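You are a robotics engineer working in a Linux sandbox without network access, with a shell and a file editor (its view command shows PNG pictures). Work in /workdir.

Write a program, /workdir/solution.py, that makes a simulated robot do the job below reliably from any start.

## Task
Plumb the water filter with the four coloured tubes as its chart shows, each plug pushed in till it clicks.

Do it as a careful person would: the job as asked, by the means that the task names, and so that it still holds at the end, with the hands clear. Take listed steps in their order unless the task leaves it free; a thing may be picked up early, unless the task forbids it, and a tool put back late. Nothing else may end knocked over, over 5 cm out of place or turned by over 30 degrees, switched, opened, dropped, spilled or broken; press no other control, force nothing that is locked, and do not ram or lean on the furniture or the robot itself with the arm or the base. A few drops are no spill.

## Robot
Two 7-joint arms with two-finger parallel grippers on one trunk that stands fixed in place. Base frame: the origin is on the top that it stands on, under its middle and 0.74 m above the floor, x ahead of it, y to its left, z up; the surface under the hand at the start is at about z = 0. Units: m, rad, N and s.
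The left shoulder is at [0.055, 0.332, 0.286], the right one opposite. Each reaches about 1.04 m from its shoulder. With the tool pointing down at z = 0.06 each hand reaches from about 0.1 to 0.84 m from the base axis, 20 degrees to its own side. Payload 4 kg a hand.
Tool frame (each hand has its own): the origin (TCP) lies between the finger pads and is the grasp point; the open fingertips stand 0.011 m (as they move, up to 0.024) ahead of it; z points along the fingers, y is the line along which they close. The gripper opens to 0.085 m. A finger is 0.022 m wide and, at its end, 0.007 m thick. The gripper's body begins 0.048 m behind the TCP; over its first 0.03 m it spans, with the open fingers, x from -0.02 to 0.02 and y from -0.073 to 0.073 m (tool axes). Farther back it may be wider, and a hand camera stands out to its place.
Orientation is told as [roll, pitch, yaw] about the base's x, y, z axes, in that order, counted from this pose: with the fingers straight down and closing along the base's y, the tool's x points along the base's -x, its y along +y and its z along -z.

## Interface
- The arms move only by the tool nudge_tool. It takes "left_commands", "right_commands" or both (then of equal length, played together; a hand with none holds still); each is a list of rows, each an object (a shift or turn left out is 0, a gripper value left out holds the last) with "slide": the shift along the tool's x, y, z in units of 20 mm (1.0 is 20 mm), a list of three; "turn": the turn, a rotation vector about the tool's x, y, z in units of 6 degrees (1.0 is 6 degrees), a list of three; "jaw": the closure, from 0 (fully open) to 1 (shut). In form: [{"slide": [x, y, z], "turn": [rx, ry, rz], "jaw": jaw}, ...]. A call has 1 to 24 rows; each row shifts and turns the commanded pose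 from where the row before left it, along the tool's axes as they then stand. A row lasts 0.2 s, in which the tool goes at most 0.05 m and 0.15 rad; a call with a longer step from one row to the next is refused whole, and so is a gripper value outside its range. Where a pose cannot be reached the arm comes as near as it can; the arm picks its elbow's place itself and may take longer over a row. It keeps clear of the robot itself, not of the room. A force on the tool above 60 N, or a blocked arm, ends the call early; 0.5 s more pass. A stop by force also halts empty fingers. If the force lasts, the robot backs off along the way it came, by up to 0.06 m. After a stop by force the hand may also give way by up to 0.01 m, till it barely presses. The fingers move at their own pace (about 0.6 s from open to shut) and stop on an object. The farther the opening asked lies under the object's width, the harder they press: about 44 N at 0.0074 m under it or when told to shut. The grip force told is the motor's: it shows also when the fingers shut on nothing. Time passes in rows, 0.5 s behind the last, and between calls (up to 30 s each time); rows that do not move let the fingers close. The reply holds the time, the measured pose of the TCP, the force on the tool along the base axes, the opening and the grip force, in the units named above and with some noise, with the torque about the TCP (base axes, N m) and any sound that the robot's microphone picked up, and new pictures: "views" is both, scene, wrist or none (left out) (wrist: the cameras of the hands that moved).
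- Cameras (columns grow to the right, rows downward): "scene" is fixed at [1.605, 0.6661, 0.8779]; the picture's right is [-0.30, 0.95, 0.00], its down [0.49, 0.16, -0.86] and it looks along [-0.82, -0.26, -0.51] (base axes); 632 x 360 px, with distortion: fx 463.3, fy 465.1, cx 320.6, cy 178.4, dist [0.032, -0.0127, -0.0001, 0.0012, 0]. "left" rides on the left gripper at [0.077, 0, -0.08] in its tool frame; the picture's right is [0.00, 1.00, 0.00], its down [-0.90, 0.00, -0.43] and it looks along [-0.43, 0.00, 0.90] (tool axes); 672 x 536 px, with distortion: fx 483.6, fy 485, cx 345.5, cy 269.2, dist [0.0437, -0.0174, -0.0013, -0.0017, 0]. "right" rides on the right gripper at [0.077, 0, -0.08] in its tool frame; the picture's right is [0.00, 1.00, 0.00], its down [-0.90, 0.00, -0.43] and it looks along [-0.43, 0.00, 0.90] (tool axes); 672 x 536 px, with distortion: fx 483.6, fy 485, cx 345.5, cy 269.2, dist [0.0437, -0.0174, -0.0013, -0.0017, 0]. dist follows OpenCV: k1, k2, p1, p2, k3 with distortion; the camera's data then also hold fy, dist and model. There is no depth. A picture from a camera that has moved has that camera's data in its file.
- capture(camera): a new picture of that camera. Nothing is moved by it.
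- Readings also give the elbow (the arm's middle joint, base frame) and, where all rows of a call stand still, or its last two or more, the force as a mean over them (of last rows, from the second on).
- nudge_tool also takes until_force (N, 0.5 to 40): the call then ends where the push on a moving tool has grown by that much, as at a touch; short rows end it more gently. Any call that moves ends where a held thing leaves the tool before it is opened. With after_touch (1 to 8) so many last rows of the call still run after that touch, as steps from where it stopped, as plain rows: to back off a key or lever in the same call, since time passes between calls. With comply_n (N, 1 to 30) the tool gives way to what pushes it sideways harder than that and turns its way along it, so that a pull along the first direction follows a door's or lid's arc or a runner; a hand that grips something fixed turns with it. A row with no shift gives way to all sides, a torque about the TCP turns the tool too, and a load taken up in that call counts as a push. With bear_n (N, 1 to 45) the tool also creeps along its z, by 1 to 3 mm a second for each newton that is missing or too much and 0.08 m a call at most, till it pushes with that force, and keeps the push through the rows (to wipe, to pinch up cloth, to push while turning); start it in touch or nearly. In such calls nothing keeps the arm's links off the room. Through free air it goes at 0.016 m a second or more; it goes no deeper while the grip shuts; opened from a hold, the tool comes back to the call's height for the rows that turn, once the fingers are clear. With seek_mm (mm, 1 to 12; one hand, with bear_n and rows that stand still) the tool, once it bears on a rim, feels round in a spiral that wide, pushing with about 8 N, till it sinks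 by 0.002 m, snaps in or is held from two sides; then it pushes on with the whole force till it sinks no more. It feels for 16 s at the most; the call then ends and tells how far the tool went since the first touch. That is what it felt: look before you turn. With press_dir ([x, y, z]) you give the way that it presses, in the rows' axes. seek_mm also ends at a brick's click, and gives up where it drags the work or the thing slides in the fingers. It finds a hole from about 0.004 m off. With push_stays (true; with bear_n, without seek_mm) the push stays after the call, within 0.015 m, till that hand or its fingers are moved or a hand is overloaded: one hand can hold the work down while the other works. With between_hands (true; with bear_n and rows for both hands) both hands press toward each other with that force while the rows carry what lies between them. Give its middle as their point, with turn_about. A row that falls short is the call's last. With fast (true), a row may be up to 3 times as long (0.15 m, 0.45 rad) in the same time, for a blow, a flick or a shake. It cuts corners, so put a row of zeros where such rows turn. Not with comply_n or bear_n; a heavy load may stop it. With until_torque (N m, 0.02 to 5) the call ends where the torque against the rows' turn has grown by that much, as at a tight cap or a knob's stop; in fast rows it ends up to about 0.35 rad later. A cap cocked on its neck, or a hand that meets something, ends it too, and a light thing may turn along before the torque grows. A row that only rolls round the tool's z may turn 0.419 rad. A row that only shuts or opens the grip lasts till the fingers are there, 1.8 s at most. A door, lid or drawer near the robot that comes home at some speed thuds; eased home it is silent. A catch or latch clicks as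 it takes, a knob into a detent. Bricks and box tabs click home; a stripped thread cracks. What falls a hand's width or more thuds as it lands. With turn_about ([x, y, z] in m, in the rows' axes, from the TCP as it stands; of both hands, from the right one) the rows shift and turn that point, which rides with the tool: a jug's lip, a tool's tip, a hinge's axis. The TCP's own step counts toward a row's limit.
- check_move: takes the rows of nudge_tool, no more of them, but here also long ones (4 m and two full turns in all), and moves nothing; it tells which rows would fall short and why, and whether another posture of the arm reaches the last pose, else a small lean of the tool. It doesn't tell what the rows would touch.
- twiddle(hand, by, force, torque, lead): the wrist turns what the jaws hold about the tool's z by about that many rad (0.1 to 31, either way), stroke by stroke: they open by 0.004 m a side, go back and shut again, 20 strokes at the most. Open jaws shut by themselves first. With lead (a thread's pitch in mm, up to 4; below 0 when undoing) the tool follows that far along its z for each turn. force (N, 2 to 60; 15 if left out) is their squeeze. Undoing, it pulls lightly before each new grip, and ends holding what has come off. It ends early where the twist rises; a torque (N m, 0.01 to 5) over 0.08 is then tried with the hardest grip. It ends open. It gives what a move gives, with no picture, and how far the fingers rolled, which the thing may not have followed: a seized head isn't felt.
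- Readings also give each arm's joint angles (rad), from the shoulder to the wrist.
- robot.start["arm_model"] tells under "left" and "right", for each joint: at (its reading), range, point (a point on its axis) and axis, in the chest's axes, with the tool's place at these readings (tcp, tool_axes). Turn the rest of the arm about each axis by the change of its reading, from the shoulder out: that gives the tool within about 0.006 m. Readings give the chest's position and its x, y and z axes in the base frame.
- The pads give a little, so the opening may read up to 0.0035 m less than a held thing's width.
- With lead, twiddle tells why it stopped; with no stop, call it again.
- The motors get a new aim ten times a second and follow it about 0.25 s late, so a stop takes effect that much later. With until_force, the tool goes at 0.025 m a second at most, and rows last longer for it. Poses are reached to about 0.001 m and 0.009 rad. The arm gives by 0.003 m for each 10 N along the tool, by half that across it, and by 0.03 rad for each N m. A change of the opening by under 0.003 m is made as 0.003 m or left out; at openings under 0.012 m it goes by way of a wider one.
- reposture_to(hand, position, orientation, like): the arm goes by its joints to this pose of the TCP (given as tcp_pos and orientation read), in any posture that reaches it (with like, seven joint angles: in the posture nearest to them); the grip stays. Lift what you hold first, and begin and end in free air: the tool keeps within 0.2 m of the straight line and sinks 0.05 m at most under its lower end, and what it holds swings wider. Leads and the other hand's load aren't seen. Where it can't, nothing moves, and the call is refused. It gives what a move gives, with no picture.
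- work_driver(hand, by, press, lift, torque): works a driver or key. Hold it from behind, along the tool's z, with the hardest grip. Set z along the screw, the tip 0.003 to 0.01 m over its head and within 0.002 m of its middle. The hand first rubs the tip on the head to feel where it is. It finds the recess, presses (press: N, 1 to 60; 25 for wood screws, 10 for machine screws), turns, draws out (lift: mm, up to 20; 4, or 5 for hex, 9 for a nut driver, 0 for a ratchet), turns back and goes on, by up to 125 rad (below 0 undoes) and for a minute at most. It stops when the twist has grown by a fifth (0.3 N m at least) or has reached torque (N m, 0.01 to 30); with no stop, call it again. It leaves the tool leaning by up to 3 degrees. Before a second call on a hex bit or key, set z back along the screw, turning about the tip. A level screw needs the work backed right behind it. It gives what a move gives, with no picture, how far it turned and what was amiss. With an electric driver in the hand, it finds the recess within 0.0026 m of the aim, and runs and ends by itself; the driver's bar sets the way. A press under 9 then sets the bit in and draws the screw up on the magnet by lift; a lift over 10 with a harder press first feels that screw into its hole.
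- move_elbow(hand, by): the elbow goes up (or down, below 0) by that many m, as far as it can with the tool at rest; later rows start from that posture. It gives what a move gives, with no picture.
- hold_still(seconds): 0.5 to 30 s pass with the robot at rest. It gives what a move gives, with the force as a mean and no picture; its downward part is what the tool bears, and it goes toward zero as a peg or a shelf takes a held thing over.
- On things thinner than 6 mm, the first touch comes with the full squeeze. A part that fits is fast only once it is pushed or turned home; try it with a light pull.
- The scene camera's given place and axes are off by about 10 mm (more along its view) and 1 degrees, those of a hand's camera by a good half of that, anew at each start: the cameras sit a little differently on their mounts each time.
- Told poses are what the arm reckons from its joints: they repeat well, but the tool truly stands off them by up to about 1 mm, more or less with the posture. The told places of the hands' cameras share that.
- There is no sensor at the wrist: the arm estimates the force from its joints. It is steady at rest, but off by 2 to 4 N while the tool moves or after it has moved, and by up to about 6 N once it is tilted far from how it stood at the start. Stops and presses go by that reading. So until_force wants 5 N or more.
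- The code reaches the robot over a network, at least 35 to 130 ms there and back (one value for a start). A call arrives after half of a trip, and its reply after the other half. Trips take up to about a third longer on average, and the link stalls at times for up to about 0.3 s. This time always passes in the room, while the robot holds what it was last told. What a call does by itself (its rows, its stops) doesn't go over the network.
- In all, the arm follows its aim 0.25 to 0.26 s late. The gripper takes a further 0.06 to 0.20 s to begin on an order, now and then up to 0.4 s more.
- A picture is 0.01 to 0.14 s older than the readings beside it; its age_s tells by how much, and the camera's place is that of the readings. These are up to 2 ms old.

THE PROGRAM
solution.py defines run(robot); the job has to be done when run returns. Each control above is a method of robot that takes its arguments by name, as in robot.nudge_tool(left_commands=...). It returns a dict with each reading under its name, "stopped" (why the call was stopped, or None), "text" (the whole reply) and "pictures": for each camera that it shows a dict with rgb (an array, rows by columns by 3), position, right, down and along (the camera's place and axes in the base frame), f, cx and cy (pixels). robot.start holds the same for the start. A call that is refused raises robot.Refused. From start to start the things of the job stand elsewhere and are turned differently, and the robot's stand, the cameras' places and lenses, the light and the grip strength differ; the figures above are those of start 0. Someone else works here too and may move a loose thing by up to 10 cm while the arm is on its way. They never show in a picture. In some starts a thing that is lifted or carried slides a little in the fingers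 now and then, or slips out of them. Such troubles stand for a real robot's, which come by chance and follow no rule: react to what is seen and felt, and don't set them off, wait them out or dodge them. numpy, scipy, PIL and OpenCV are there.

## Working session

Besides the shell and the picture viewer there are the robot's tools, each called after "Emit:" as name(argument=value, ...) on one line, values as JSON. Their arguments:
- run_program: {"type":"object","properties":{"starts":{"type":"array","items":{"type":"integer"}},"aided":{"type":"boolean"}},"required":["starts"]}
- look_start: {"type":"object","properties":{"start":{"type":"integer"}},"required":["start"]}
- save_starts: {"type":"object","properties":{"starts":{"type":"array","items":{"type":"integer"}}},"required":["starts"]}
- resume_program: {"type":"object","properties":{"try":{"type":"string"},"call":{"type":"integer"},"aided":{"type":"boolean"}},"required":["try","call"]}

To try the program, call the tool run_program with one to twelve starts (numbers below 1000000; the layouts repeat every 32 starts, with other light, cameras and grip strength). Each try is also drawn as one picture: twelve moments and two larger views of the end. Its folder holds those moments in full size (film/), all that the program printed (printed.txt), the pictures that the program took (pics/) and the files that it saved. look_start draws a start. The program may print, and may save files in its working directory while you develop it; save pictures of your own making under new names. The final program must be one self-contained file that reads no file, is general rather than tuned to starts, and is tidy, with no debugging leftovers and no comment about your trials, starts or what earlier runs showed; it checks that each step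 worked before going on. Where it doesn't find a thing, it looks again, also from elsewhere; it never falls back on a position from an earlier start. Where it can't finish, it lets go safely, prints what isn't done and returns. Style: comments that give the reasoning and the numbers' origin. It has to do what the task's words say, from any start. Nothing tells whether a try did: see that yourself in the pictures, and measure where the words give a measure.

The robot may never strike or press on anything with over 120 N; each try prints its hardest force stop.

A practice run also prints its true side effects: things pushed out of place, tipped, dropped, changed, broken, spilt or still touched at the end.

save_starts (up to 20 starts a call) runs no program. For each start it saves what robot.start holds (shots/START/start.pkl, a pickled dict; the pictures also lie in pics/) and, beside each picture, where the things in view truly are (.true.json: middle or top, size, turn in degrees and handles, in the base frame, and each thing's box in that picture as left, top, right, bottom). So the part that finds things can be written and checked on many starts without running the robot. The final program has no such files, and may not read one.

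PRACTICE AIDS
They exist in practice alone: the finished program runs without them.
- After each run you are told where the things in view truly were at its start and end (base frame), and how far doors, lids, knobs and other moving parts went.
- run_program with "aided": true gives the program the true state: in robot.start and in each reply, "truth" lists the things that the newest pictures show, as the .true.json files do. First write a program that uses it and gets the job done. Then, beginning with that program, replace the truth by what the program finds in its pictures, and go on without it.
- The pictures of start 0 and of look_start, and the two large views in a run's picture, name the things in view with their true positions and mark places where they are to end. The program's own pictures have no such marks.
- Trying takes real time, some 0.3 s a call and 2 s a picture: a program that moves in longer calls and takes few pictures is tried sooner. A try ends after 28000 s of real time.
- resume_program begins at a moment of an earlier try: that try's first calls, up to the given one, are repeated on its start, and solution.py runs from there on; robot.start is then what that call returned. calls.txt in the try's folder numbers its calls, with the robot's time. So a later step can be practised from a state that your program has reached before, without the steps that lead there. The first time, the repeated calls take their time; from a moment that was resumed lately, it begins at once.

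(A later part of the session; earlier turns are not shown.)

Emit:
run_program(starts=[260,261,262,263,264,265,266,267,268,269,270,271])

```text
start 260: the program ran to its end; ended at 1079 s after 618 calls; force stops 0; side effects: none; picture: runs/052_start260/film.png
truly, at the start (base frame, m): red tube middle [0.706, 0.415, 0.004]; red tube plug middle [0.595, 0.457, 0.008], turned 50.0 degrees; red tube plug middle [0.646, 0.518, 0.008], turned 50.0 degrees; yellow tube middle [0.542, 0.214, 0.004]; yellow tube plug middle [0.426, 0.244, 0.008], turned 56.0 degrees; yellow tube plug middle [0.471, 0.31, 0.008], turned 56.0 degrees; green tube middle [0.792, 0.508, 0.004]; green tube plug middle [0.683, 0.557, 0.008], turned 46.0 degrees; green tube plug middle [0.738, 0.615, 0.008], turned 46.0 degrees; blue tube middle [0.643, 0.307, 0.004]; blue tube plug middle [0.525, 0.331, 0.008], turned 59.0 degrees; blue tube plug middle [0.566, 0.4, 0.008], turned 59.0 degrees
truly, at the end (base frame, m): red tube middle [0.514, 0.308, 0.022]; red tube plug middle [0.374, 0.314, 0.04], turned 45.0 degrees; red tube plug middle [0.508, 0.448, 0.04], turned 45.0 degrees; yellow tube middle [0.562, 0.353, 0.023]; yellow tube plug middle [0.424, 0.363, 0.04], turned 46.0 degrees; yellow tube plug middle [0.545, 0.484, 0.04], turned 45.0 degrees; green tube middle [0.597, 0.389, 0.026]; green tube plug middle [0.46, 0.4, 0.04], turned 45.0 degrees; green tube plug middle [0.593, 0.533, 0.04], turned 45.0 degrees; blue tube middle [0.733, 0.516, 0.023]; blue tube plug middle [0.63, 0.569, 0.04], turned 44.0 degrees; blue tube plug middle [0.678, 0.618, 0.04], turned 45.0 degrees
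All eight plugs are home.

start 261: the program ran to its end; ended at 556 s after 325 calls; force stops 0; side effects: none; picture: runs/052_start261/film.png
truly, at the start (base frame, m): red tube middle [0.725, 0.349, 0.004]; red tube plug middle [0.617, 0.401, 0.008], turned 44.0 degrees; red tube plug middle [0.675, 0.457, 0.008], turned 45.0 degrees; yellow tube middle [0.563, 0.141, 0.004]; yellow tube plug middle [0.46, 0.201, 0.008], turned 40.0 degrees; yellow tube plug middle [0.521, 0.253, 0.008], turned 40.0 degrees; green tube middle [0.837, 0.379, 0.004]; green tube plug middle [0.717, 0.388, 0.008], turned 66.0 degrees; green tube plug middle [0.752, 0.465, 0.008], turned 64.0 degrees; blue tube middle [0.574, 0.274, 0.004]; blue tube plug middle [0.493, 0.365, 0.008], turned 19.0 degrees; blue tube plug middle [0.568, 0.392, 0.008], turned 19.0 degrees
truly, at the end (base frame, m): red tube middle [0.521, 0.316, 0.023]; red tube plug middle [0.375, 0.314, 0.04], turned 46.0 degrees; red tube plug middle [0.508, 0.448, 0.04], turned 45.0 degrees; yellow tube middle [0.543, 0.339, 0.025]; yellow tube plug middle [0.423, 0.363, 0.04], turned 45.0 degrees; yellow tube plug middle [0.545, 0.485, 0.04], turned 44.0 degrees; green tube middle [0.6, 0.391, 0.028]; green tube plug middle [0.46, 0.4, 0.04], turned 45.0 degrees; green tube plug middle [0.593, 0.533, 0.04], turned 45.0 degrees; blue tube middle [0.737, 0.52, 0.024]; blue tube plug middle [0.63, 0.569, 0.04], turned 44.0 degrees; blue tube plug middle [0.678, 0.618, 0.04], turned 45.0 degrees
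All eight plugs are home.

start 262: the program ran to its end; ended at 590 s after 346 calls; force stops 0; side effects: none; picture: runs/052_start262/film.png
truly, at the start (base frame, m): red tube middle [0.659, 0.378, 0.007]; red tube plug middle [0.57, 0.459, 0.008], turned 24.0 degrees; red tube plug middle [0.644, 0.491, 0.008], turned 24.0 degrees; yellow tube middle [0.493, 0.21, 0.004]; yellow tube plug middle [0.384, 0.259, 0.008], turned 46.0 degrees; yellow tube plug middle [0.439, 0.317, 0.008], turned 46.0 degrees; green tube middle [0.791, 0.328, 0.004]; green tube plug middle [0.693, 0.398, 0.008], turned 35.0 degrees; green tube plug middle [0.759, 0.444, 0.008], turned 35.0 degrees; blue tube middle [0.583, 0.296, 0.004]; blue tube plug middle [0.483, 0.361, 0.008], turned 38.0 degrees; blue tube plug middle [0.546, 0.409, 0.008], turned 38.0 degrees
truly, at the end (base frame, m): red tube middle [0.519, 0.311, 0.027]; red tube plug middle [0.374, 0.314, 0.04], turned 45.0 degrees; red tube plug middle [0.508, 0.448, 0.04], turned 45.0 degrees; yellow tube middle [0.559, 0.349, 0.024]; yellow tube plug middle [0.423, 0.363, 0.04], turned 45.0 degrees; yellow tube plug middle [0.545, 0.485, 0.04], turned 45.0 degrees; green tube middle [0.6, 0.39, 0.03]; green tube plug middle [0.46, 0.4, 0.04], turned 45.0 degrees; green tube plug middle [0.593, 0.533, 0.04], turned 45.0 degrees; blue tube middle [0.733, 0.516, 0.023]; blue tube plug middle [0.629, 0.569, 0.04], turned 44.0 degrees; blue tube plug middle [0.678, 0.618, 0.04], turned 44.0 degrees
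All eight plugs are home.

start 263: the program ran to its end; ended at 673 s after 394 calls; force stops 0; side effects: none; picture: runs/052_start263/film.png
truly, at the start (base frame, m): red tube middle [0.672, 0.296, 0.006]; red tube plug middle [0.566, 0.346, 0.008], turned 46.0 degrees; red tube plug middle [0.61, 0.398, 0.008], turned 49.0 degrees; yellow tube middle [0.516, 0.155, 0.004]; yellow tube plug middle [0.433, 0.241, 0.008], turned 24.0 degrees; yellow tube plug middle [0.506, 0.274, 0.008], turned 24.0 degrees; green tube middle [0.787, 0.459, 0.004]; green tube plug middle [0.7, 0.542, 0.008], turned 27.0 degrees; green tube plug middle [0.772, 0.578, 0.008], turned 27.0 degrees; blue tube middle [0.6, 0.302, 0.004]; blue tube plug middle [0.492, 0.352, 0.008], turned 44.0 degrees; blue tube plug middle [0.547, 0.41, 0.008], turned 46.0 degrees
truly, at the end (base frame, m): red tube middle [0.515, 0.308, 0.026]; red tube plug middle [0.508, 0.448, 0.04], turned -135.0 degrees; red tube plug middle [0.375, 0.314, 0.04], turned -135.0 degrees; yellow tube middle [0.559, 0.348, 0.025]; yellow tube plug middle [0.423, 0.363, 0.04], turned 45.0 degrees; yellow tube plug middle [0.545, 0.485, 0.04], turned 44.0 degrees; green tube middle [0.6, 0.391, 0.028]; green tube plug middle [0.46, 0.4, 0.04], turned 45.0 degrees; green tube plug middle [0.593, 0.533, 0.04], turned 44.0 degrees; blue tube middle [0.733, 0.516, 0.023]; blue tube plug middle [0.63, 0.57, 0.04], turned 45.0 degrees; blue tube plug middle [0.678, 0.618, 0.04], turned 44.0 degrees
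All eight plugs are home.

start 264: the program ran to its end; ended at 714 s after 402 calls; force stops 0; side effects: none; picture: runs/052_start264/film.png
truly, at the start (base frame, m): red tube middle [0.401, -0.7, 0.004]; red tube plug middle [0.438, -0.586, 0.008], turned -37.0 degrees; red tube plug middle [0.501, -0.634, 0.008], turned -37.0 degrees; yellow tube middle [0.173, -0.486, 0.004]; yellow tube plug middle [0.271, -0.419, 0.008], turned -75.0 degrees; yellow tube plug middle [0.292, -0.496, 0.008], turned -75.0 degrees; green tube middle [0.583, -0.789, 0.004]; green tube plug middle [0.566, -0.67, 0.008], turned -11.0 degrees; green tube plug middle [0.644, -0.686, 0.008], turned -11.0 degrees; blue tube middle [0.344, -0.544, 0.004]; blue tube plug middle [0.37, -0.427, 0.008], turned -32.0 degrees; blue tube plug middle [0.438, -0.47, 0.008], turned -32.0 degrees
truly, at the end (base frame, m): red tube middle [0.342, -0.479, 0.023]; red tube plug middle [0.35, -0.339, 0.04], turned -45.0 degrees; red tube plug middle [0.483, -0.473, 0.04], turned -45.0 degrees; yellow tube middle [0.384, -0.524, 0.024]; yellow tube plug middle [0.399, -0.388, 0.04], turned -45.0 degrees; yellow tube plug middle [0.52, -0.509, 0.04], turned -45.0 degrees; green tube middle [0.427, -0.565, 0.027]; green tube plug middle [0.435, -0.425, 0.04], turned -45.0 degrees; green tube plug middle [0.568, -0.558, 0.04], turned -45.0 degrees; blue tube middle [0.552, -0.698, 0.023]; blue tube plug middle [0.605, -0.594, 0.04], turned -45.0 degrees; blue tube plug middle [0.654, -0.643, 0.04], turned -45.0 degrees
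All eight plugs are home.

start 265: the program ran to its end; ended at 689 s after 397 calls; force stops 0; side effects: none; picture: runs/052_start265/film.png
truly, at the start (base frame, m): red tube middle [0.714, 0.396, 0.004]; red tube plug middle [0.6, 0.431, 0.008], turned 54.0 degrees; red tube plug middle [0.648, 0.495, 0.008], turned 54.0 degrees; yellow tube middle [0.499, 0.162, 0.004]; yellow tube plug middle [0.392, 0.216, 0.008], turned 43.0 degrees; yellow tube plug middle [0.45, 0.271, 0.008], turned 43.0 degrees; green tube middle [0.822, 0.459, 0.004]; green tube plug middle [0.718, 0.52, 0.008], turned 40.0 degrees; green tube plug middle [0.78, 0.571, 0.008], turned 40.0 degrees; blue tube middle [0.589, 0.303, 0.004]; blue tube plug middle [0.477, 0.343, 0.008], turned 51.0 degrees; blue tube plug middle [0.528, 0.405, 0.008], turned 51.0 degrees
truly, at the end (base frame, m): red tube middle [0.515, 0.307, 0.023]; red tube plug middle [0.374, 0.314, 0.04], turned 45.0 degrees; red tube plug middle [0.508, 0.448, 0.04], turned 45.0 degrees; yellow tube middle [0.559, 0.349, 0.025]; yellow tube plug middle [0.423, 0.363, 0.04], turned 45.0 degrees; yellow tube plug middle [0.545, 0.485, 0.04], turned 45.0 degrees; green tube middle [0.6, 0.391, 0.027]; green tube plug middle [0.46, 0.4, 0.04], turned 45.0 degrees; green tube plug middle [0.593, 0.533, 0.04], turned 45.0 degrees; blue tube middle [0.733, 0.516, 0.023]; blue tube plug middle [0.63, 0.57, 0.04], turned 45.0 degrees; blue tube plug middle [0.678, 0.618, 0.04], turned 45.0 degrees
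All eight plugs are home.

start 266: the program ran to its end; ended at 732 s after 415 calls; force stops 0; side effects: none; picture: runs/052_start266/film.png
truly, at the start (base frame, m): red tube middle [0.362, -0.597, 0.004]; red tube plug middle [0.41, -0.487, 0.008], turned -43.0 degrees; red tube plug middle [0.469, -0.542, 0.008], turned -43.0 degrees; yellow tube middle [0.202, -0.475, 0.004]; yellow tube plug middle [0.286, -0.39, 0.008], turned -65.0 degrees; yellow tube plug middle [0.321, -0.463, 0.008], turned -65.0 degrees; green tube middle [0.562, -0.684, 0.004]; green tube plug middle [0.587, -0.567, 0.008], turned -31.0 degrees; green tube plug middle [0.655, -0.609, 0.008], turned -31.0 degrees; blue tube middle [0.414, -0.542, 0.008]; blue tube plug middle [0.461, -0.434, 0.008], turned -46.0 degrees; blue tube plug middle [0.517, -0.491, 0.008], turned -45.0 degrees
truly, at the end (base frame, m): red tube middle [0.378, -0.444, 0.022]; red tube plug middle [0.385, -0.304, 0.04], turned -45.0 degrees; red tube plug middle [0.519, -0.437, 0.04], turned -45.0 degrees; yellow tube middle [0.419, -0.489, 0.027]; yellow tube plug middle [0.434, -0.353, 0.04], turned -45.0 degrees; yellow tube plug middle [0.555, -0.474, 0.04], turned -45.0 degrees; green tube middle [0.462, -0.529, 0.024]; green tube plug middle [0.47, -0.389, 0.04], turned -45.0 degrees; green tube plug middle [0.603, -0.522, 0.04], turned -45.0 degrees; blue tube middle [0.591, -0.663, 0.029]; blue tube plug middle [0.64, -0.559, 0.04], turned -45.0 degrees; blue tube plug middle [0.689, -0.608, 0.04], turned -45.0 degrees; chrome dome cover middle [0.776, -0.79, 0.016], turned -45.0 degrees; new cartridge middle [0.725, -0.868, 0.039], turned -45.0 degrees; worn cartridge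 middle [0.853, -0.755, 0.039], turned -45.0 degrees; brass ring nut middle [0.733, -0.967, 0.008], turned -45.0 degrees
All eight plugs are home.

start 267: the program ran to its end; ended at 702 s after 403 calls; force stops 0; side effects: none; picture: runs/052_start267/film.png
truly, at the start (base frame, m): red tube middle [0.672, 0.386, 0.006]; red tube plug middle [0.579, 0.461, 0.008], turned 32.0 degrees; red tube plug middle [0.647, 0.503, 0.008], turned 32.0 degrees; yellow tube middle [0.508, 0.208, 0.004]; yellow tube plug middle [0.404, 0.266, 0.008], turned 41.0 degrees; yellow tube plug middle [0.464, 0.319, 0.008], turned 41.0 degrees; green tube middle [0.762, 0.473, 0.004]; green tube plug middle [0.666, 0.546, 0.008], turned 33.0 degrees; green tube plug middle [0.733, 0.59, 0.008], turned 33.0 degrees; blue tube middle [0.694, 0.313, 0.004]; blue tube plug middle [0.586, 0.366, 0.008], turned 44.0 degrees; blue tube plug middle [0.644, 0.422, 0.008], turned 44.0 degrees
truly, at the end (base frame, m): red tube middle [0.515, 0.308, 0.022]; red tube plug middle [0.375, 0.314, 0.04], turned 46.0 degrees; red tube plug middle [0.508, 0.448, 0.04], turned 45.0 degrees; yellow tube middle [0.559, 0.349, 0.024]; yellow tube plug middle [0.423, 0.363, 0.04], turned 45.0 degrees; yellow tube plug middle [0.545, 0.485, 0.04], turned 45.0 degrees; green tube middle [0.6, 0.392, 0.026]; green tube plug middle [0.46, 0.4, 0.04], turned 45.0 degrees; green tube plug middle [0.593, 0.533, 0.04], turned 45.0 degrees; blue tube middle [0.733, 0.516, 0.023]; blue tube plug middle [0.629, 0.57, 0.04], turned 44.0 degrees; blue tube plug middle [0.678, 0.618, 0.04], turned 45.0 degrees
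All eight plugs are home.

start 268: the program ran to its end; ended at 678 s after 398 calls; force stops 0; side effects: none; picture: runs/052_start268/film.png
truly, at the start (base frame, m): red tube middle [0.431, -0.695, 0.004]; red tube plug middle [0.448, -0.577, 0.008], turned -27.0 degrees; red tube plug middle [0.519, -0.614, 0.008], turned -27.0 degrees; yellow tube middle [0.193, -0.512, 0.004]; yellow tube plug middle [0.254, -0.409, 0.008], turned -50.0 degrees; yellow tube plug middle [0.305, -0.47, 0.008], turned -50.0 degrees; green tube middle [0.5, -0.779, 0.004]; green tube plug middle [0.561, -0.676, 0.008], turned -50.0 degrees; green tube plug middle [0.612, -0.737, 0.008], turned -50.0 degrees; blue tube middle [0.338, -0.548, 0.004]; blue tube plug middle [0.368, -0.433, 0.008], turned -35.0 degrees; blue tube plug middle [0.434, -0.478, 0.008], turned -35.0 degrees
truly, at the end (base frame, m): red tube middle [0.343, -0.479, 0.022]; red tube plug middle [0.349, -0.34, 0.04], turned -45.0 degrees; red tube plug middle [0.483, -0.473, 0.04], turned -46.0 degrees; yellow tube middle [0.384, -0.524, 0.024]; yellow tube plug middle [0.399, -0.388, 0.04], turned -45.0 degrees; yellow tube plug middle [0.52, -0.509, 0.04], turned -46.0 degrees; green tube middle [0.427, -0.565, 0.026]; green tube plug middle [0.435, -0.425, 0.04], turned -45.0 degrees; green tube plug middle [0.568, -0.558, 0.04], turned -45.0 degrees; blue tube middle [0.552, -0.698, 0.023]; blue tube plug middle [0.605, -0.594, 0.04], turned -45.0 degrees; blue tube plug middle [0.654, -0.643, 0.04], turned -45.0 degrees
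All eight plugs are home.

start 269: the program ran to its end; ended at 706 s after 405 calls; force stops 0; side effects: none; picture: runs/052_start269/film.png
truly, at the start (base frame, m): red tube middle [0.683, 0.365, 0.004]; red tube plug middle [0.588, 0.438, 0.008], turned 33.0 degrees; red tube plug middle [0.655, 0.481, 0.008], turned 33.0 degrees; yellow tube middle [0.607, 0.202, 0.006]; yellow tube plug middle [0.519, 0.277, 0.008], turned 30.0 degrees; yellow tube plug middle [0.566, 0.312, 0.008], turned 39.0 degrees; green tube middle [0.76, 0.466, 0.004]; green tube plug middle [0.671, 0.546, 0.008], turned 29.0 degrees; green tube plug middle [0.741, 0.584, 0.008], turned 29.0 degrees; blue tube middle [0.521, 0.266, 0.004]; blue tube plug middle [0.437, 0.352, 0.008], turned 25.0 degrees; blue tube plug middle [0.51, 0.386, 0.008], turned 25.0 degrees
truly, at the end (base frame, m): red tube middle [0.483, 0.315, 0.028]; red tube plug middle [0.374, 0.314, 0.04], turned 45.0 degrees; red tube plug middle [0.508, 0.448, 0.04], turned 44.0 degrees; yellow tube middle [0.55, 0.341, 0.027]; yellow tube plug middle [0.423, 0.363, 0.04], turned 46.0 degrees; yellow tube plug middle [0.545, 0.485, 0.04], turned 44.0 degrees; green tube middle [0.6, 0.391, 0.029]; green tube plug middle [0.46, 0.4, 0.04], turned 45.0 degrees; green tube plug middle [0.593, 0.533, 0.04], turned 45.0 degrees; blue tube middle [0.733, 0.516, 0.023]; blue tube plug middle [0.63, 0.569, 0.04], turned 44.0 degrees; blue tube plug middle [0.678, 0.618, 0.04], turned 45.0 degrees
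All eight plugs are home.

start 270: the program ran to its end; ended at 686 s after 401 calls; force stops 0; side effects: none; picture: runs/052_start270/film.png
truly, at the start (base frame, m): red tube middle [0.495, -0.635, 0.004]; red tube plug middle [0.534, -0.522, 0.008], turned -39.0 degrees; red tube plug middle [0.597, -0.572, 0.008], turned -39.0 degrees; yellow tube middle [0.269, -0.578, 0.004]; yellow tube plug middle [0.317, -0.47, 0.008], turned -44.0 degrees; yellow tube plug middle [0.376, -0.524, 0.008], turned -44.0 degrees; green tube middle [0.543, -0.749, 0.004]; green tube plug middle [0.59, -0.639, 0.008], turned -43.0 degrees; green tube plug middle [0.649, -0.693, 0.008], turned -43.0 degrees; blue tube middle [0.336, -0.487, 0.004]; blue tube plug middle [0.393, -0.382, 0.008], turned -48.0 degrees; blue tube plug middle [0.446, -0.442, 0.008], turned -49.0 degrees
truly, at the end (base frame, m): red tube middle [0.378, -0.444, 0.021]; red tube plug middle [0.385, -0.304, 0.04], turned -45.0 degrees; red tube plug middle [0.518, -0.437, 0.04], turned -46.0 degrees; yellow tube middle [0.431, -0.477, 0.032]; yellow tube plug middle [0.555, -0.474, 0.04], turned -46.0 degrees; yellow tube plug middle [0.434, -0.353, 0.04], turned -44.0 degrees; green tube middle [0.461, -0.527, 0.025]; green tube plug middle [0.471, -0.389, 0.04], turned -45.0 degrees; green tube plug middle [0.603, -0.522, 0.04], turned -45.0 degrees; blue tube middle [0.587, -0.662, 0.023]; blue tube plug middle [0.64, -0.559, 0.04], turned -45.0 degrees; blue tube plug middle [0.689, -0.608, 0.04], turned -45.0 degrees
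All eight plugs are home.

start 271: the program ran to its end; ended at 805 s after 457 calls; force stops 0; side effects: none; picture: runs/052_start271/film.png
truly, at the start (base frame, m): red tube middle [0.74, 0.403, 0.004]; red tube plug middle [0.621, 0.418, 0.008], turned 63.0 degrees; red tube plug middle [0.657, 0.49, 0.008], turned 63.0 degrees; yellow tube middle [0.623, 0.195, 0.005]; yellow tube plug middle [0.512, 0.244, 0.008], turned 47.0 degrees; yellow tube plug middle [0.57, 0.3, 0.008], turned 47.0 degrees; green tube middle [0.815, 0.366, 0.005]; green tube plug middle [0.698, 0.397, 0.008], turned 54.0 degrees; green tube plug middle [0.758, 0.478, 0.008], turned 45.0 degrees; blue tube middle [0.572, 0.263, 0.004]; blue tube plug middle [0.478, 0.337, 0.008], turned 32.0 degrees; blue tube plug middle [0.547, 0.379, 0.008], turned 32.0 degrees
truly, at the end (base frame, m): red tube middle [0.527, 0.329, 0.027]; red tube plug middle [0.375, 0.315, 0.04], turned 46.0 degrees; yellow tube middle [0.54, 0.355, 0.03]; yellow tube plug middle [0.424, 0.363, 0.04], turned 46.0 degrees; green tube middle [0.6, 0.392, 0.022]; green tube plug middle [0.593, 0.533, 0.04], turned 44.0 degrees; blue tube middle [0.733, 0.516, 0.023]; blue tube plug middle [0.63, 0.57, 0.04], turned 44.0 degrees; blue tube plug middle [0.678, 0.618, 0.04], turned 44.0 degrees; chrome dome cover middle [0.86, 0.705, 0.016], turned 45.0 degrees; new cartridge middle [0.939, 0.655, 0.039], turned 45.0 degrees; worn cartridge middle [0.826, 0.782, 0.039], turned 45.0 degrees; brass ring nut middle [1.037, 0.663, 0.008], turned 45.0 degrees
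All eight plugs are home.
```

```bash
cd /workdir && cat ends.py | head -40; ls runs/052_start271/pics | tail -12; python3 - <<'E'
import glob,cv2,numpy as np
fs=sorted(glob.glob('runs/052_start271/pics/*_left.png'))[-5:]
ims=[cv2.imread(f) for f in fs]
ims.append(np.zeros_like(ims[0]))
cv2.imwrite('v/a.png',np.vstack([np.hstack(ims[:3]),np.hstack(ims[3:])]))
E
```

```text
from rounds import *
import glob
ims=[]
for tag in sys.argv[1:]:
    d=rundir(tag); _,ns,_=rounds(d)[-1]; vs=[getview(d,n) for n in ns]
    v=min(vs,key=lambda v:-v.position[0]); im=photo(v,420).copy(); cv2.putText(im,tag[-3:],(10,400),0,1,(0,0,0),2); ims.append(im)
while len(ims)%3: ims.append(ims[0]*0)
Image.fromarray(np.vstack([np.hstack(ims[i:i+3]) for i in range(0,len(ims),3)])).save('v/a.png')
494_left.json
494_left.png
497_left.json
497_left.png
500_left.json
500_left.png
502_left.json
502_left.png
504_left.json
504_left.png
506_left.json
506_left.png
```

View /workdir/v/a.png

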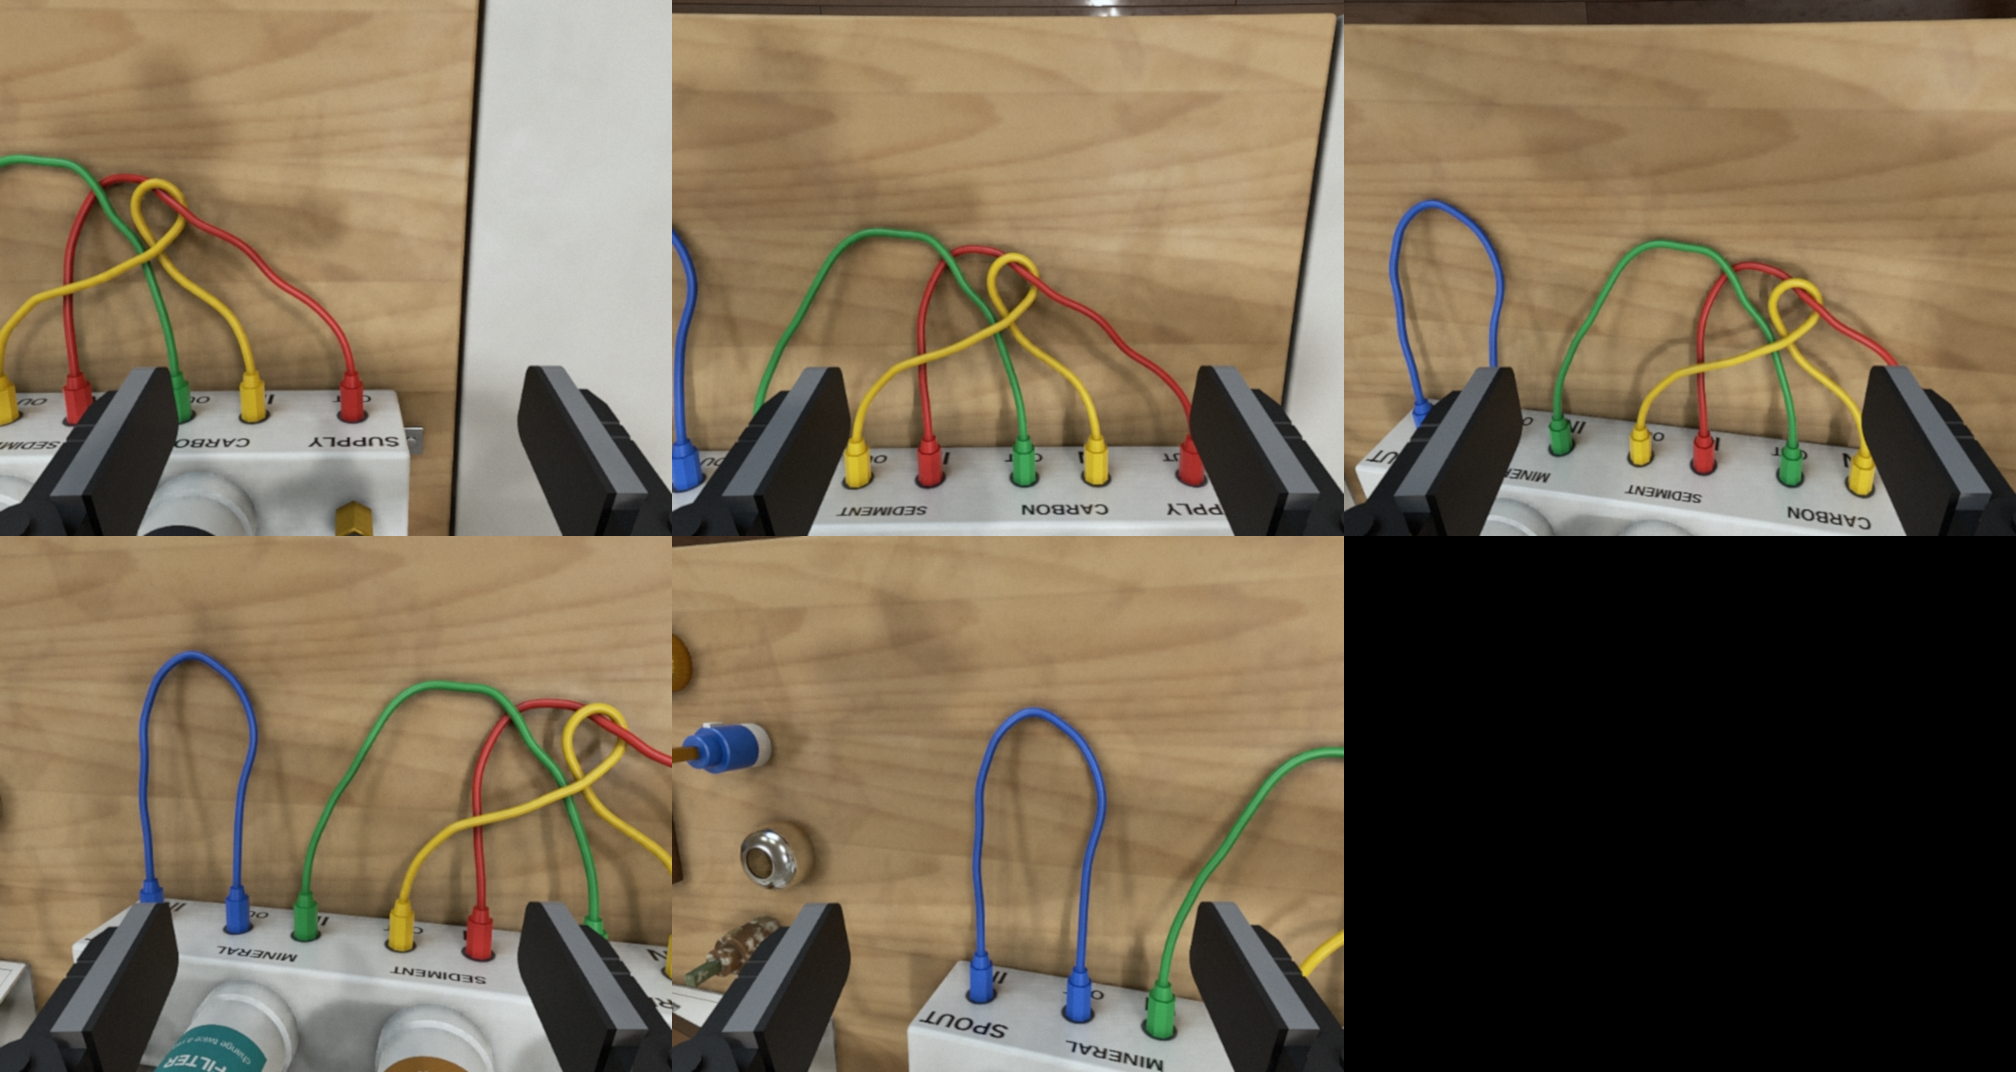

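Emit:
run_program(starts=[272,273,274,275,276,278,279,280,281,283,284,286])

```text
start 272: the program ran to its end; ended at 583 s after 339 calls; force stops 0; side effects: none; picture: runs/053_start272/film.png
truly, at the start (base frame, m): red tube middle [0.467, -0.626, 0.004]; red tube plug middle [0.497, -0.511, 0.008], turned -34.0 degrees; red tube plug middle [0.563, -0.555, 0.008], turned -34.0 degrees; yellow tube middle [0.315, -0.432, 0.004]; yellow tube plug middle [0.323, -0.313, 0.008], turned -23.0 degrees; yellow tube plug middle [0.396, -0.345, 0.008], turned -23.0 degrees; green tube middle [0.402, -0.748, 0.003]; green tube plug middle [0.439, -0.634, 0.008], turned -38.0 degrees; green tube plug middle [0.504, -0.684, 0.008], turned -38.0 degrees; blue tube middle [0.343, -0.571, 0.004]; blue tube plug middle [0.381, -0.458, 0.008], turned -38.0 degrees; blue tube plug middle [0.444, -0.507, 0.008], turned -38.0 degrees
truly, at the end (base frame, m): red tube middle [0.378, -0.444, 0.021]; red tube plug middle [0.385, -0.304, 0.04], turned -44.0 degrees; red tube plug middle [0.518, -0.437, 0.04], turned -45.0 degrees; yellow tube middle [0.418, -0.488, 0.026]; yellow tube plug middle [0.433, -0.353, 0.04], turned -45.0 degrees; yellow tube plug middle [0.555, -0.474, 0.04], turned -46.0 degrees; green tube middle [0.463, -0.53, 0.024]; green tube plug middle [0.47, -0.39, 0.04], turned -45.0 degrees; green tube plug middle [0.603, -0.522, 0.04], turned -45.0 degrees; blue tube middle [0.587, -0.663, 0.023]; blue tube plug middle [0.64, -0.559, 0.04], turned -45.0 degrees; blue tube plug middle [0.689, -0.608, 0.04], turned -45.0 degrees; chrome dome cover middle [0.776, -0.79, 0.016], turned -45.0 degrees; new cartridge middle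 [0.725, -0.868, 0.039], turned -45.0 degrees; worn cartridge middle [0.853, -0.755, 0.039], turned -45.0 degrees; brass ring nut middle [0.733, -0.967, 0.008], turned -45.0 degrees
All eight plugs are home.

start 273: the program ran to its end; ended at 844 s after 508 calls; force stops 0; side effects: none; picture: runs/053_start273/film.png
truly, at the start (base frame, m): red tube middle [0.705, 0.375, 0.007]; red tube plug middle [0.704, 0.492, 0.008], turned -16.0 degrees; red tube plug middle [0.726, 0.477, 0.008], turned 11.0 degrees; yellow tube middle [0.58, 0.154, 0.004]; yellow tube plug middle [0.478, 0.215, 0.008], turned 40.0 degrees; yellow tube plug middle [0.539, 0.266, 0.008], turned 40.0 degrees; green tube middle [0.782, 0.452, 0.004]; green tube plug middle [0.715, 0.552, 0.008], turned 17.0 degrees; green tube plug middle [0.792, 0.57, 0.008], turned 13.0 degrees; blue tube middle [0.665, 0.378, 0.004]; blue tube plug middle [0.552, 0.413, 0.008], turned 52.0 degrees; blue tube plug middle [0.598, 0.48, 0.008], turned 52.0 degrees
truly, at the end (base frame, m): red tube middle [0.511, 0.314, 0.041]; red tube plug middle [0.375, 0.314, 0.04], turned -134.0 degrees; red tube plug middle [0.508, 0.448, 0.04], turned -136.0 degrees; yellow tube middle [0.558, 0.349, 0.022]; yellow tube plug middle [0.423, 0.363, 0.04], turned 45.0 degrees; yellow tube plug middle [0.545, 0.485, 0.04], turned 44.0 degrees; green tube middle [0.598, 0.389, 0.027]; green tube plug middle [0.46, 0.4, 0.04], turned 45.0 degrees; green tube plug middle [0.593, 0.533, 0.04], turned 45.0 degrees; blue tube middle [0.709, 0.499, 0.036]; blue tube plug middle [0.63, 0.569, 0.04], turned 45.0 degrees; blue tube plug middle [0.679, 0.618, 0.04], turned 44.0 degrees
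All eight plugs are home.

start 274: the program ran to its end; ended at 690 s after 398 calls; force stops 0; side effects: none; picture: runs/053_start274/film.png
truly, at the start (base frame, m): red tube middle [0.672, 0.414, 0.004]; red tube plug middle [0.557, 0.447, 0.008], turned 54.0 degrees; red tube plug middle [0.604, 0.512, 0.008], turned 54.0 degrees; yellow tube middle [0.516, 0.145, 0.004]; yellow tube plug middle [0.429, 0.228, 0.008], turned 27.0 degrees; yellow tube plug middle [0.501, 0.264, 0.008], turned 27.0 degrees; green tube middle [0.786, 0.471, 0.004]; green tube plug middle [0.708, 0.562, 0.008], turned 21.0 degrees; green tube plug middle [0.782, 0.591, 0.008], turned 21.0 degrees; blue tube middle [0.702, 0.346, 0.006]; blue tube plug middle [0.592, 0.39, 0.008], turned 48.0 degrees; blue tube plug middle [0.642, 0.45, 0.008], turned 49.0 degrees
truly, at the end (base frame, m): red tube middle [0.517, 0.31, 0.022]; red tube plug middle [0.375, 0.315, 0.04], turned 46.0 degrees; red tube plug middle [0.508, 0.448, 0.04], turned 44.0 degrees; yellow tube middle [0.559, 0.348, 0.027]; yellow tube plug middle [0.423, 0.363, 0.04], turned 45.0 degrees; yellow tube plug middle [0.545, 0.485, 0.04], turned 45.0 degrees; green tube middle [0.6, 0.392, 0.024]; green tube plug middle [0.46, 0.4, 0.04], turned 45.0 degrees; green tube plug middle [0.593, 0.533, 0.04], turned 44.0 degrees; blue tube middle [0.733, 0.515, 0.027]; blue tube plug middle [0.63, 0.57, 0.04], turned 45.0 degrees; blue tube plug middle [0.678, 0.618, 0.04], turned 45.0 degrees; chrome dome cover middle [0.86, 0.705, 0.016], turned 45.0 degrees; new cartridge middle [0.939, 0.655, 0.039], turned 45.0 degrees; worn cartridge middle [0.826, 0.782, 0.039], turned 45.0 degrees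; brass ring nut middle [1.037, 0.663, 0.008], turned 45.0 degrees
All eight plugs are home.

start 275: the program ran to its end; ended at 668 s after 385 calls; force stops 0; side effects: none; picture: runs/053_start275/film.png
truly, at the start (base frame, m): red tube middle [0.716, 0.377, 0.004]; red tube plug middle [0.606, 0.423, 0.008], turned 47.0 degrees; red tube plug middle [0.66, 0.483, 0.008], turned 48.0 degrees; yellow tube middle [0.498, 0.183, 0.004]; yellow tube plug middle [0.387, 0.228, 0.008], turned 48.0 degrees; yellow tube plug middle [0.44, 0.287, 0.008], turned 48.0 degrees; green tube middle [0.732, 0.396, 0.006]; green tube plug middle [0.631, 0.464, 0.008], turned 37.0 degrees; green tube plug middle [0.698, 0.508, 0.008], turned 38.0 degrees; blue tube middle [0.628, 0.298, 0.004]; blue tube plug middle [0.516, 0.339, 0.008], turned 51.0 degrees; blue tube plug middle [0.566, 0.401, 0.008], turned 51.0 degrees
truly, at the end (base frame, m): red tube middle [0.516, 0.309, 0.022]; red tube plug middle [0.375, 0.314, 0.04], turned 46.0 degrees; red tube plug middle [0.508, 0.448, 0.04], turned 45.0 degrees; yellow tube middle [0.559, 0.349, 0.024]; yellow tube plug middle [0.423, 0.363, 0.04], turned 46.0 degrees; yellow tube plug middle [0.545, 0.485, 0.04], turned 44.0 degrees; green tube middle [0.6, 0.391, 0.027]; green tube plug middle [0.46, 0.4, 0.04], turned 45.0 degrees; green tube plug middle [0.593, 0.533, 0.04], turned 45.0 degrees; blue tube middle [0.733, 0.516, 0.023]; blue tube plug middle [0.63, 0.569, 0.04], turned 45.0 degrees; blue tube plug middle [0.678, 0.618, 0.04], turned 44.0 degrees
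All eight plugs are home.

start 276: the program ran to its end; ended at 606 s after 340 calls; force stops 0; side effects: none; picture: runs/053_start276/film.png
truly, at the start (base frame, m): red tube middle [0.648, 0.388, 0.004]; red tube plug middle [0.572, 0.48, 0.008], turned 20.0 degrees; red tube plug middle [0.647, 0.508, 0.008], turned 20.0 degrees; yellow tube middle [0.482, 0.206, 0.004]; yellow tube plug middle [0.39, 0.283, 0.008], turned 30.0 degrees; yellow tube plug middle [0.459, 0.323, 0.008], turned 30.0 degrees; green tube middle [0.827, 0.505, 0.004]; green tube plug middle [0.711, 0.535, 0.008], turned 56.0 degrees; green tube plug middle [0.755, 0.602, 0.008], turned 56.0 degrees; blue tube middle [0.574, 0.286, 0.004]; blue tube plug middle [0.495, 0.376, 0.008], turned 22.0 degrees; blue tube plug middle [0.57, 0.406, 0.008], turned 22.0 degrees
truly, at the end (base frame, m): red tube middle [0.514, 0.307, 0.022]; red tube plug middle [0.375, 0.314, 0.04], turned 45.0 degrees; red tube plug middle [0.508, 0.448, 0.04], turned 45.0 degrees; yellow tube middle [0.559, 0.349, 0.024]; yellow tube plug middle [0.423, 0.363, 0.04], turned 45.0 degrees; yellow tube plug middle [0.545, 0.485, 0.04], turned 45.0 degrees; green tube middle [0.6, 0.391, 0.026]; green tube plug middle [0.46, 0.4, 0.04], turned 45.0 degrees; green tube plug middle [0.593, 0.533, 0.04], turned 45.0 degrees; blue tube middle [0.728, 0.512, 0.023]; blue tube plug middle [0.63, 0.57, 0.04], turned 45.0 degrees; blue tube plug middle [0.678, 0.618, 0.04], turned 44.0 degrees
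All eight plugs are home.

start 278: the program ran to its end; ended at 756 s after 437 calls; force stops 0; side effects: none; picture: runs/053_start278/film.png
truly, at the start (base frame, m): red tube middle [0.44, -0.665, 0.006]; red tube plug middle [0.473, -0.547, 0.008], turned -35.0 degrees; red tube plug middle [0.551, -0.61, 0.008], turned -45.0 degrees; yellow tube middle [0.275, -0.418, 0.004]; yellow tube plug middle [0.331, -0.312, 0.008], turned -47.0 degrees; yellow tube plug middle [0.385, -0.371, 0.008], turned -47.0 degrees; green tube middle [0.504, -0.641, 0.004]; green tube plug middle [0.608, -0.581, 0.008], turned -80.0 degrees; green tube plug middle [0.623, -0.659, 0.008], turned -79.0 degrees; blue tube middle [0.342, -0.563, 0.004]; blue tube plug middle [0.397, -0.457, 0.008], turned -47.0 degrees; blue tube plug middle [0.452, -0.515, 0.008], turned -47.0 degrees
truly, at the end (base frame, m): red tube middle [0.378, -0.444, 0.025]; red tube plug middle [0.385, -0.304, 0.04], turned -45.0 degrees; red tube plug middle [0.519, -0.437, 0.04], turned -45.0 degrees; yellow tube middle [0.42, -0.488, 0.022]; yellow tube plug middle [0.434, -0.353, 0.04], turned -45.0 degrees; yellow tube plug middle [0.555, -0.474, 0.04], turned -45.0 degrees; green tube middle [0.462, -0.53, 0.027]; green tube plug middle [0.471, -0.389, 0.04], turned -45.0 degrees; green tube plug middle [0.603, -0.522, 0.04], turned -45.0 degrees; blue tube middle [0.587, -0.662, 0.023]; blue tube plug middle [0.64, -0.559, 0.04], turned -45.0 degrees; blue tube plug middle [0.689, -0.608, 0.04], turned -45.0 degrees
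All eight plugs are home.

start 279: the program ran to its end; ended at 692 s after 388 calls; force stops 0; side effects: none; picture: runs/053_start279/film.png
truly, at the start (base frame, m): red tube middle [0.721, 0.38, 0.006]; red tube plug middle [0.609, 0.416, 0.008], turned 52.0 degrees; red tube plug middle [0.649, 0.474, 0.008], turned 57.0 degrees; yellow tube middle [0.472, 0.195, 0.004]; yellow tube plug middle [0.392, 0.284, 0.008], turned 22.0 degrees; yellow tube plug middle [0.466, 0.314, 0.008], turned 22.0 degrees; green tube middle [0.766, 0.436, 0.006]; green tube plug middle [0.718, 0.551, 0.008], turned 7.0 degrees; green tube plug middle [0.802, 0.548, 0.008], turned 3.0 degrees; blue tube middle [0.677, 0.344, 0.006]; blue tube plug middle [0.57, 0.401, 0.008], turned 44.0 degrees; blue tube plug middle [0.631, 0.452, 0.008], turned 43.0 degrees
truly, at the end (base frame, m): red tube middle [0.513, 0.316, 0.03]; red tube plug middle [0.375, 0.315, 0.04], turned 46.0 degrees; red tube plug middle [0.508, 0.448, 0.04], turned 45.0 degrees; yellow tube middle [0.524, 0.338, 0.026]; yellow tube plug middle [0.423, 0.363, 0.04], turned 45.0 degrees; yellow tube plug middle [0.545, 0.484, 0.04], turned 44.0 degrees; green tube middle [0.583, 0.382, 0.038]; green tube plug middle [0.46, 0.4, 0.04], turned 45.0 degrees; green tube plug middle [0.593, 0.533, 0.04], turned 44.0 degrees; blue tube middle [0.732, 0.516, 0.023]; blue tube plug middle [0.63, 0.57, 0.04], turned 44.0 degrees; blue tube plug middle [0.678, 0.618, 0.04], turned 44.0 degrees
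All eight plugs are home.

start 280: the program ran to its end; ended at 703 s after 408 calls; force stops 0; side effects: none; picture: runs/053_start280/film.png
truly, at the start (base frame, m): red tube middle [0.669, 0.272, 0.006]; red tube plug middle [0.581, 0.347, 0.008], turned 30.0 degrees; red tube plug middle [0.631, 0.384, 0.008], turned 37.0 degrees; yellow tube middle [0.461, 0.154, 0.004]; yellow tube plug middle [0.384, 0.246, 0.008], turned 20.0 degrees; yellow tube plug middle [0.459, 0.274, 0.008], turned 20.0 degrees; green tube middle [0.829, 0.543, 0.004]; green tube plug middle [0.709, 0.548, 0.008], turned 68.0 degrees; green tube plug middle [0.739, 0.622, 0.008], turned 68.0 degrees; blue tube middle [0.601, 0.323, 0.004]; blue tube plug middle [0.484, 0.335, 0.008], turned 62.0 degrees; blue tube plug middle [0.517, 0.409, 0.008], turned 64.0 degrees
truly, at the end (base frame, m): red tube middle [0.515, 0.308, 0.027]; red tube plug middle [0.508, 0.448, 0.04], turned -135.0 degrees; red tube plug middle [0.375, 0.314, 0.04], turned -135.0 degrees; yellow tube middle [0.559, 0.348, 0.026]; yellow tube plug middle [0.423, 0.363, 0.04], turned 45.0 degrees; yellow tube plug middle [0.545, 0.485, 0.04], turned 44.0 degrees; green tube middle [0.602, 0.393, 0.028]; green tube plug middle [0.46, 0.4, 0.04], turned 45.0 degrees; green tube plug middle [0.593, 0.533, 0.04], turned 45.0 degrees; blue tube middle [0.733, 0.516, 0.023]; blue tube plug middle [0.63, 0.569, 0.04], turned 45.0 degrees; blue tube plug middle [0.678, 0.618, 0.04], turned 44.0 degrees
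All eight plugs are home.

start 281: the program ran to its end; ended at 727 s after 403 calls; force stops 0; side effects: none; picture: runs/053_start281/film.png
truly, at the start (base frame, m): red tube middle [0.436, -0.609, 0.006]; red tube plug middle [0.503, -0.529, 0.01], turned 153.0 degrees; red tube plug middle [0.535, -0.561, 0.008], turned 104.0 degrees; yellow tube middle [0.272, -0.442, 0.004]; yellow tube plug middle [0.318, -0.333, 0.008], turned -42.0 degrees; yellow tube plug middle [0.377, -0.385, 0.008], turned -43.0 degrees; green tube middle [0.544, -0.689, 0.004]; green tube plug middle [0.641, -0.618, 0.008], turned -73.0 degrees; green tube plug middle [0.664, -0.695, 0.008], turned -73.0 degrees; blue tube middle [0.366, -0.497, 0.004]; blue tube plug middle [0.446, -0.404, 0.008], turned -58.0 degrees; blue tube plug middle [0.48, -0.476, 0.008], turned -59.0 degrees
truly, at the end (base frame, m): red tube middle [0.378, -0.445, 0.025]; red tube plug middle [0.385, -0.304, 0.04], turned -44.0 degrees; red tube plug middle [0.519, -0.437, 0.04], turned -45.0 degrees; yellow tube middle [0.42, -0.488, 0.022]; yellow tube plug middle [0.434, -0.353, 0.04], turned -45.0 degrees; yellow tube plug middle [0.555, -0.474, 0.04], turned -45.0 degrees; green tube middle [0.462, -0.53, 0.027]; green tube plug middle [0.471, -0.389, 0.04], turned -45.0 degrees; green tube plug middle [0.603, -0.522, 0.04], turned -45.0 degrees; blue tube middle [0.587, -0.663, 0.023]; blue tube plug middle [0.64, -0.559, 0.04], turned -45.0 degrees; blue tube plug middle [0.689, -0.608, 0.04], turned -45.0 degrees
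All eight plugs are home.

start 283: the program ran to its end; ended at 785 s after 472 calls; force stops 0; side effects: none; picture: runs/053_start283/film.png
truly, at the start (base frame, m): red tube middle [0.721, 0.398, 0.004]; red tube plug middle [0.61, 0.442, 0.008], turned 49.0 degrees; red tube plug middle [0.663, 0.502, 0.008], turned 49.0 degrees; yellow tube middle [0.65, 0.219, 0.005]; yellow tube plug middle [0.528, 0.245, 0.008], turned 57.0 degrees; yellow tube plug middle [0.594, 0.331, 0.008], turned 46.0 degrees; green tube middle [0.775, 0.49, 0.004]; green tube plug middle [0.669, 0.545, 0.008], turned 43.0 degrees; green tube plug middle [0.727, 0.6, 0.008], turned 43.0 degrees; blue tube middle [0.603, 0.329, 0.004]; blue tube plug middle [0.486, 0.353, 0.008], turned 58.0 degrees; blue tube plug middle [0.527, 0.422, 0.008], turned 59.0 degrees
truly, at the end (base frame, m): red tube middle [0.511, 0.303, 0.031]; red tube plug middle [0.375, 0.314, 0.04], turned 46.0 degrees; red tube plug middle [0.508, 0.448, 0.04], turned 45.0 degrees; yellow tube middle [0.559, 0.348, 0.025]; yellow tube plug middle [0.423, 0.363, 0.04], turned 46.0 degrees; yellow tube plug middle [0.545, 0.485, 0.04], turned 45.0 degrees; green tube middle [0.6, 0.392, 0.022]; green tube plug middle [0.46, 0.4, 0.04], turned 45.0 degrees; green tube plug middle [0.593, 0.533, 0.04], turned 45.0 degrees; blue tube middle [0.734, 0.516, 0.023]; blue tube plug middle [0.63, 0.57, 0.04], turned 45.0 degrees; blue tube plug middle [0.679, 0.618, 0.04], turned 44.0 degrees; chrome dome cover middle [0.861, 0.705, 0.016], turned 45.0 degrees; new cartridge middle [0.939, 0.655, 0.039], turned 45.0 degrees; worn cartridge middle [0.826, 0.782, 0.039], turned 45.0 degrees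; brass ring nut middle [1.037, 0.663, 0.008], turned 45.0 degrees
All eight plugs are home.

start 284: the program ran to its end; ended at 765 s after 433 calls; force stops 0; side effects: none; picture: runs/053_start284/film.png
truly, at the start (base frame, m): red tube middle [0.755, 0.437, 0.004]; red tube plug middle [0.635, 0.423, 0.008], turned 78.0 degrees; red tube plug middle [0.653, 0.492, 0.008], turned 83.0 degrees; yellow tube middle [0.549, 0.253, 0.004]; yellow tube plug middle [0.429, 0.239, 0.008], turned 78.0 degrees; yellow tube plug middle [0.449, 0.315, 0.008], turned 79.0 degrees; green tube middle [0.847, 0.559, 0.007]; green tube plug middle [0.745, 0.609, 0.008], turned -104.0 degrees; green tube plug middle [0.771, 0.628, 0.01], turned -146.0 degrees; blue tube middle [0.667, 0.274, 0.006]; blue tube plug middle [0.564, 0.321, 0.008], turned 44.0 degrees; blue tube plug middle [0.6, 0.376, 0.008], turned 50.0 degrees
truly, at the end (base frame, m): red tube middle [0.514, 0.307, 0.022]; red tube plug middle [0.375, 0.314, 0.04], turned 45.0 degrees; red tube plug middle [0.508, 0.448, 0.04], turned 44.0 degrees; yellow tube middle [0.559, 0.349, 0.024]; yellow tube plug middle [0.423, 0.363, 0.04], turned 45.0 degrees; yellow tube plug middle [0.545, 0.485, 0.04], turned 45.0 degrees; green tube middle [0.6, 0.391, 0.026]; green tube plug middle [0.46, 0.4, 0.04], turned 45.0 degrees; green tube plug middle [0.593, 0.533, 0.04], turned 45.0 degrees; blue tube middle [0.733, 0.516, 0.023]; blue tube plug middle [0.63, 0.569, 0.04], turned 44.0 degrees; blue tube plug middle [0.678, 0.618, 0.04], turned 45.0 degrees
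All eight plugs are home.

start 286: the program ran to its end; ended at 1050 s after 590 calls; force stops 0; side effects: none; picture: runs/053_start286/film.png
truly, at the start (base frame, m): red tube middle [0.724, 0.439, 0.004]; red tube plug middle [0.606, 0.423, 0.008], turned 78.0 degrees; red tube plug middle [0.623, 0.501, 0.008], turned 78.0 degrees; yellow tube middle [0.505, 0.133, 0.004]; yellow tube plug middle [0.428, 0.225, 0.008], turned 20.0 degrees; yellow tube plug middle [0.503, 0.252, 0.008], turned 20.0 degrees; green tube middle [0.825, 0.572, 0.004]; green tube plug middle [0.707, 0.554, 0.008], turned 80.0 degrees; green tube plug middle [0.722, 0.632, 0.008], turned 80.0 degrees; blue tube middle [0.588, 0.331, 0.004]; blue tube plug middle [0.469, 0.346, 0.008], turned 63.0 degrees; blue tube plug middle [0.505, 0.417, 0.008], turned 63.0 degrees
truly, at the end (base frame, m): red tube middle [0.514, 0.307, 0.023]; red tube plug middle [0.374, 0.314, 0.04], turned 45.0 degrees; red tube plug middle [0.508, 0.448, 0.04], turned 45.0 degrees; yellow tube middle [0.559, 0.349, 0.024]; yellow tube plug middle [0.423, 0.363, 0.04], turned 45.0 degrees; yellow tube plug middle [0.545, 0.485, 0.04], turned 45.0 degrees; green tube middle [0.6, 0.392, 0.026]; green tube plug middle [0.46, 0.4, 0.04], turned 45.0 degrees; green tube plug middle [0.593, 0.533, 0.04], turned 45.0 degrees; blue tube middle [0.728, 0.512, 0.023]; blue tube plug middle [0.63, 0.569, 0.04], turned 44.0 degrees; blue tube plug middle [0.678, 0.618, 0.04], turned 44.0 degrees
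All eight plugs are home.
```

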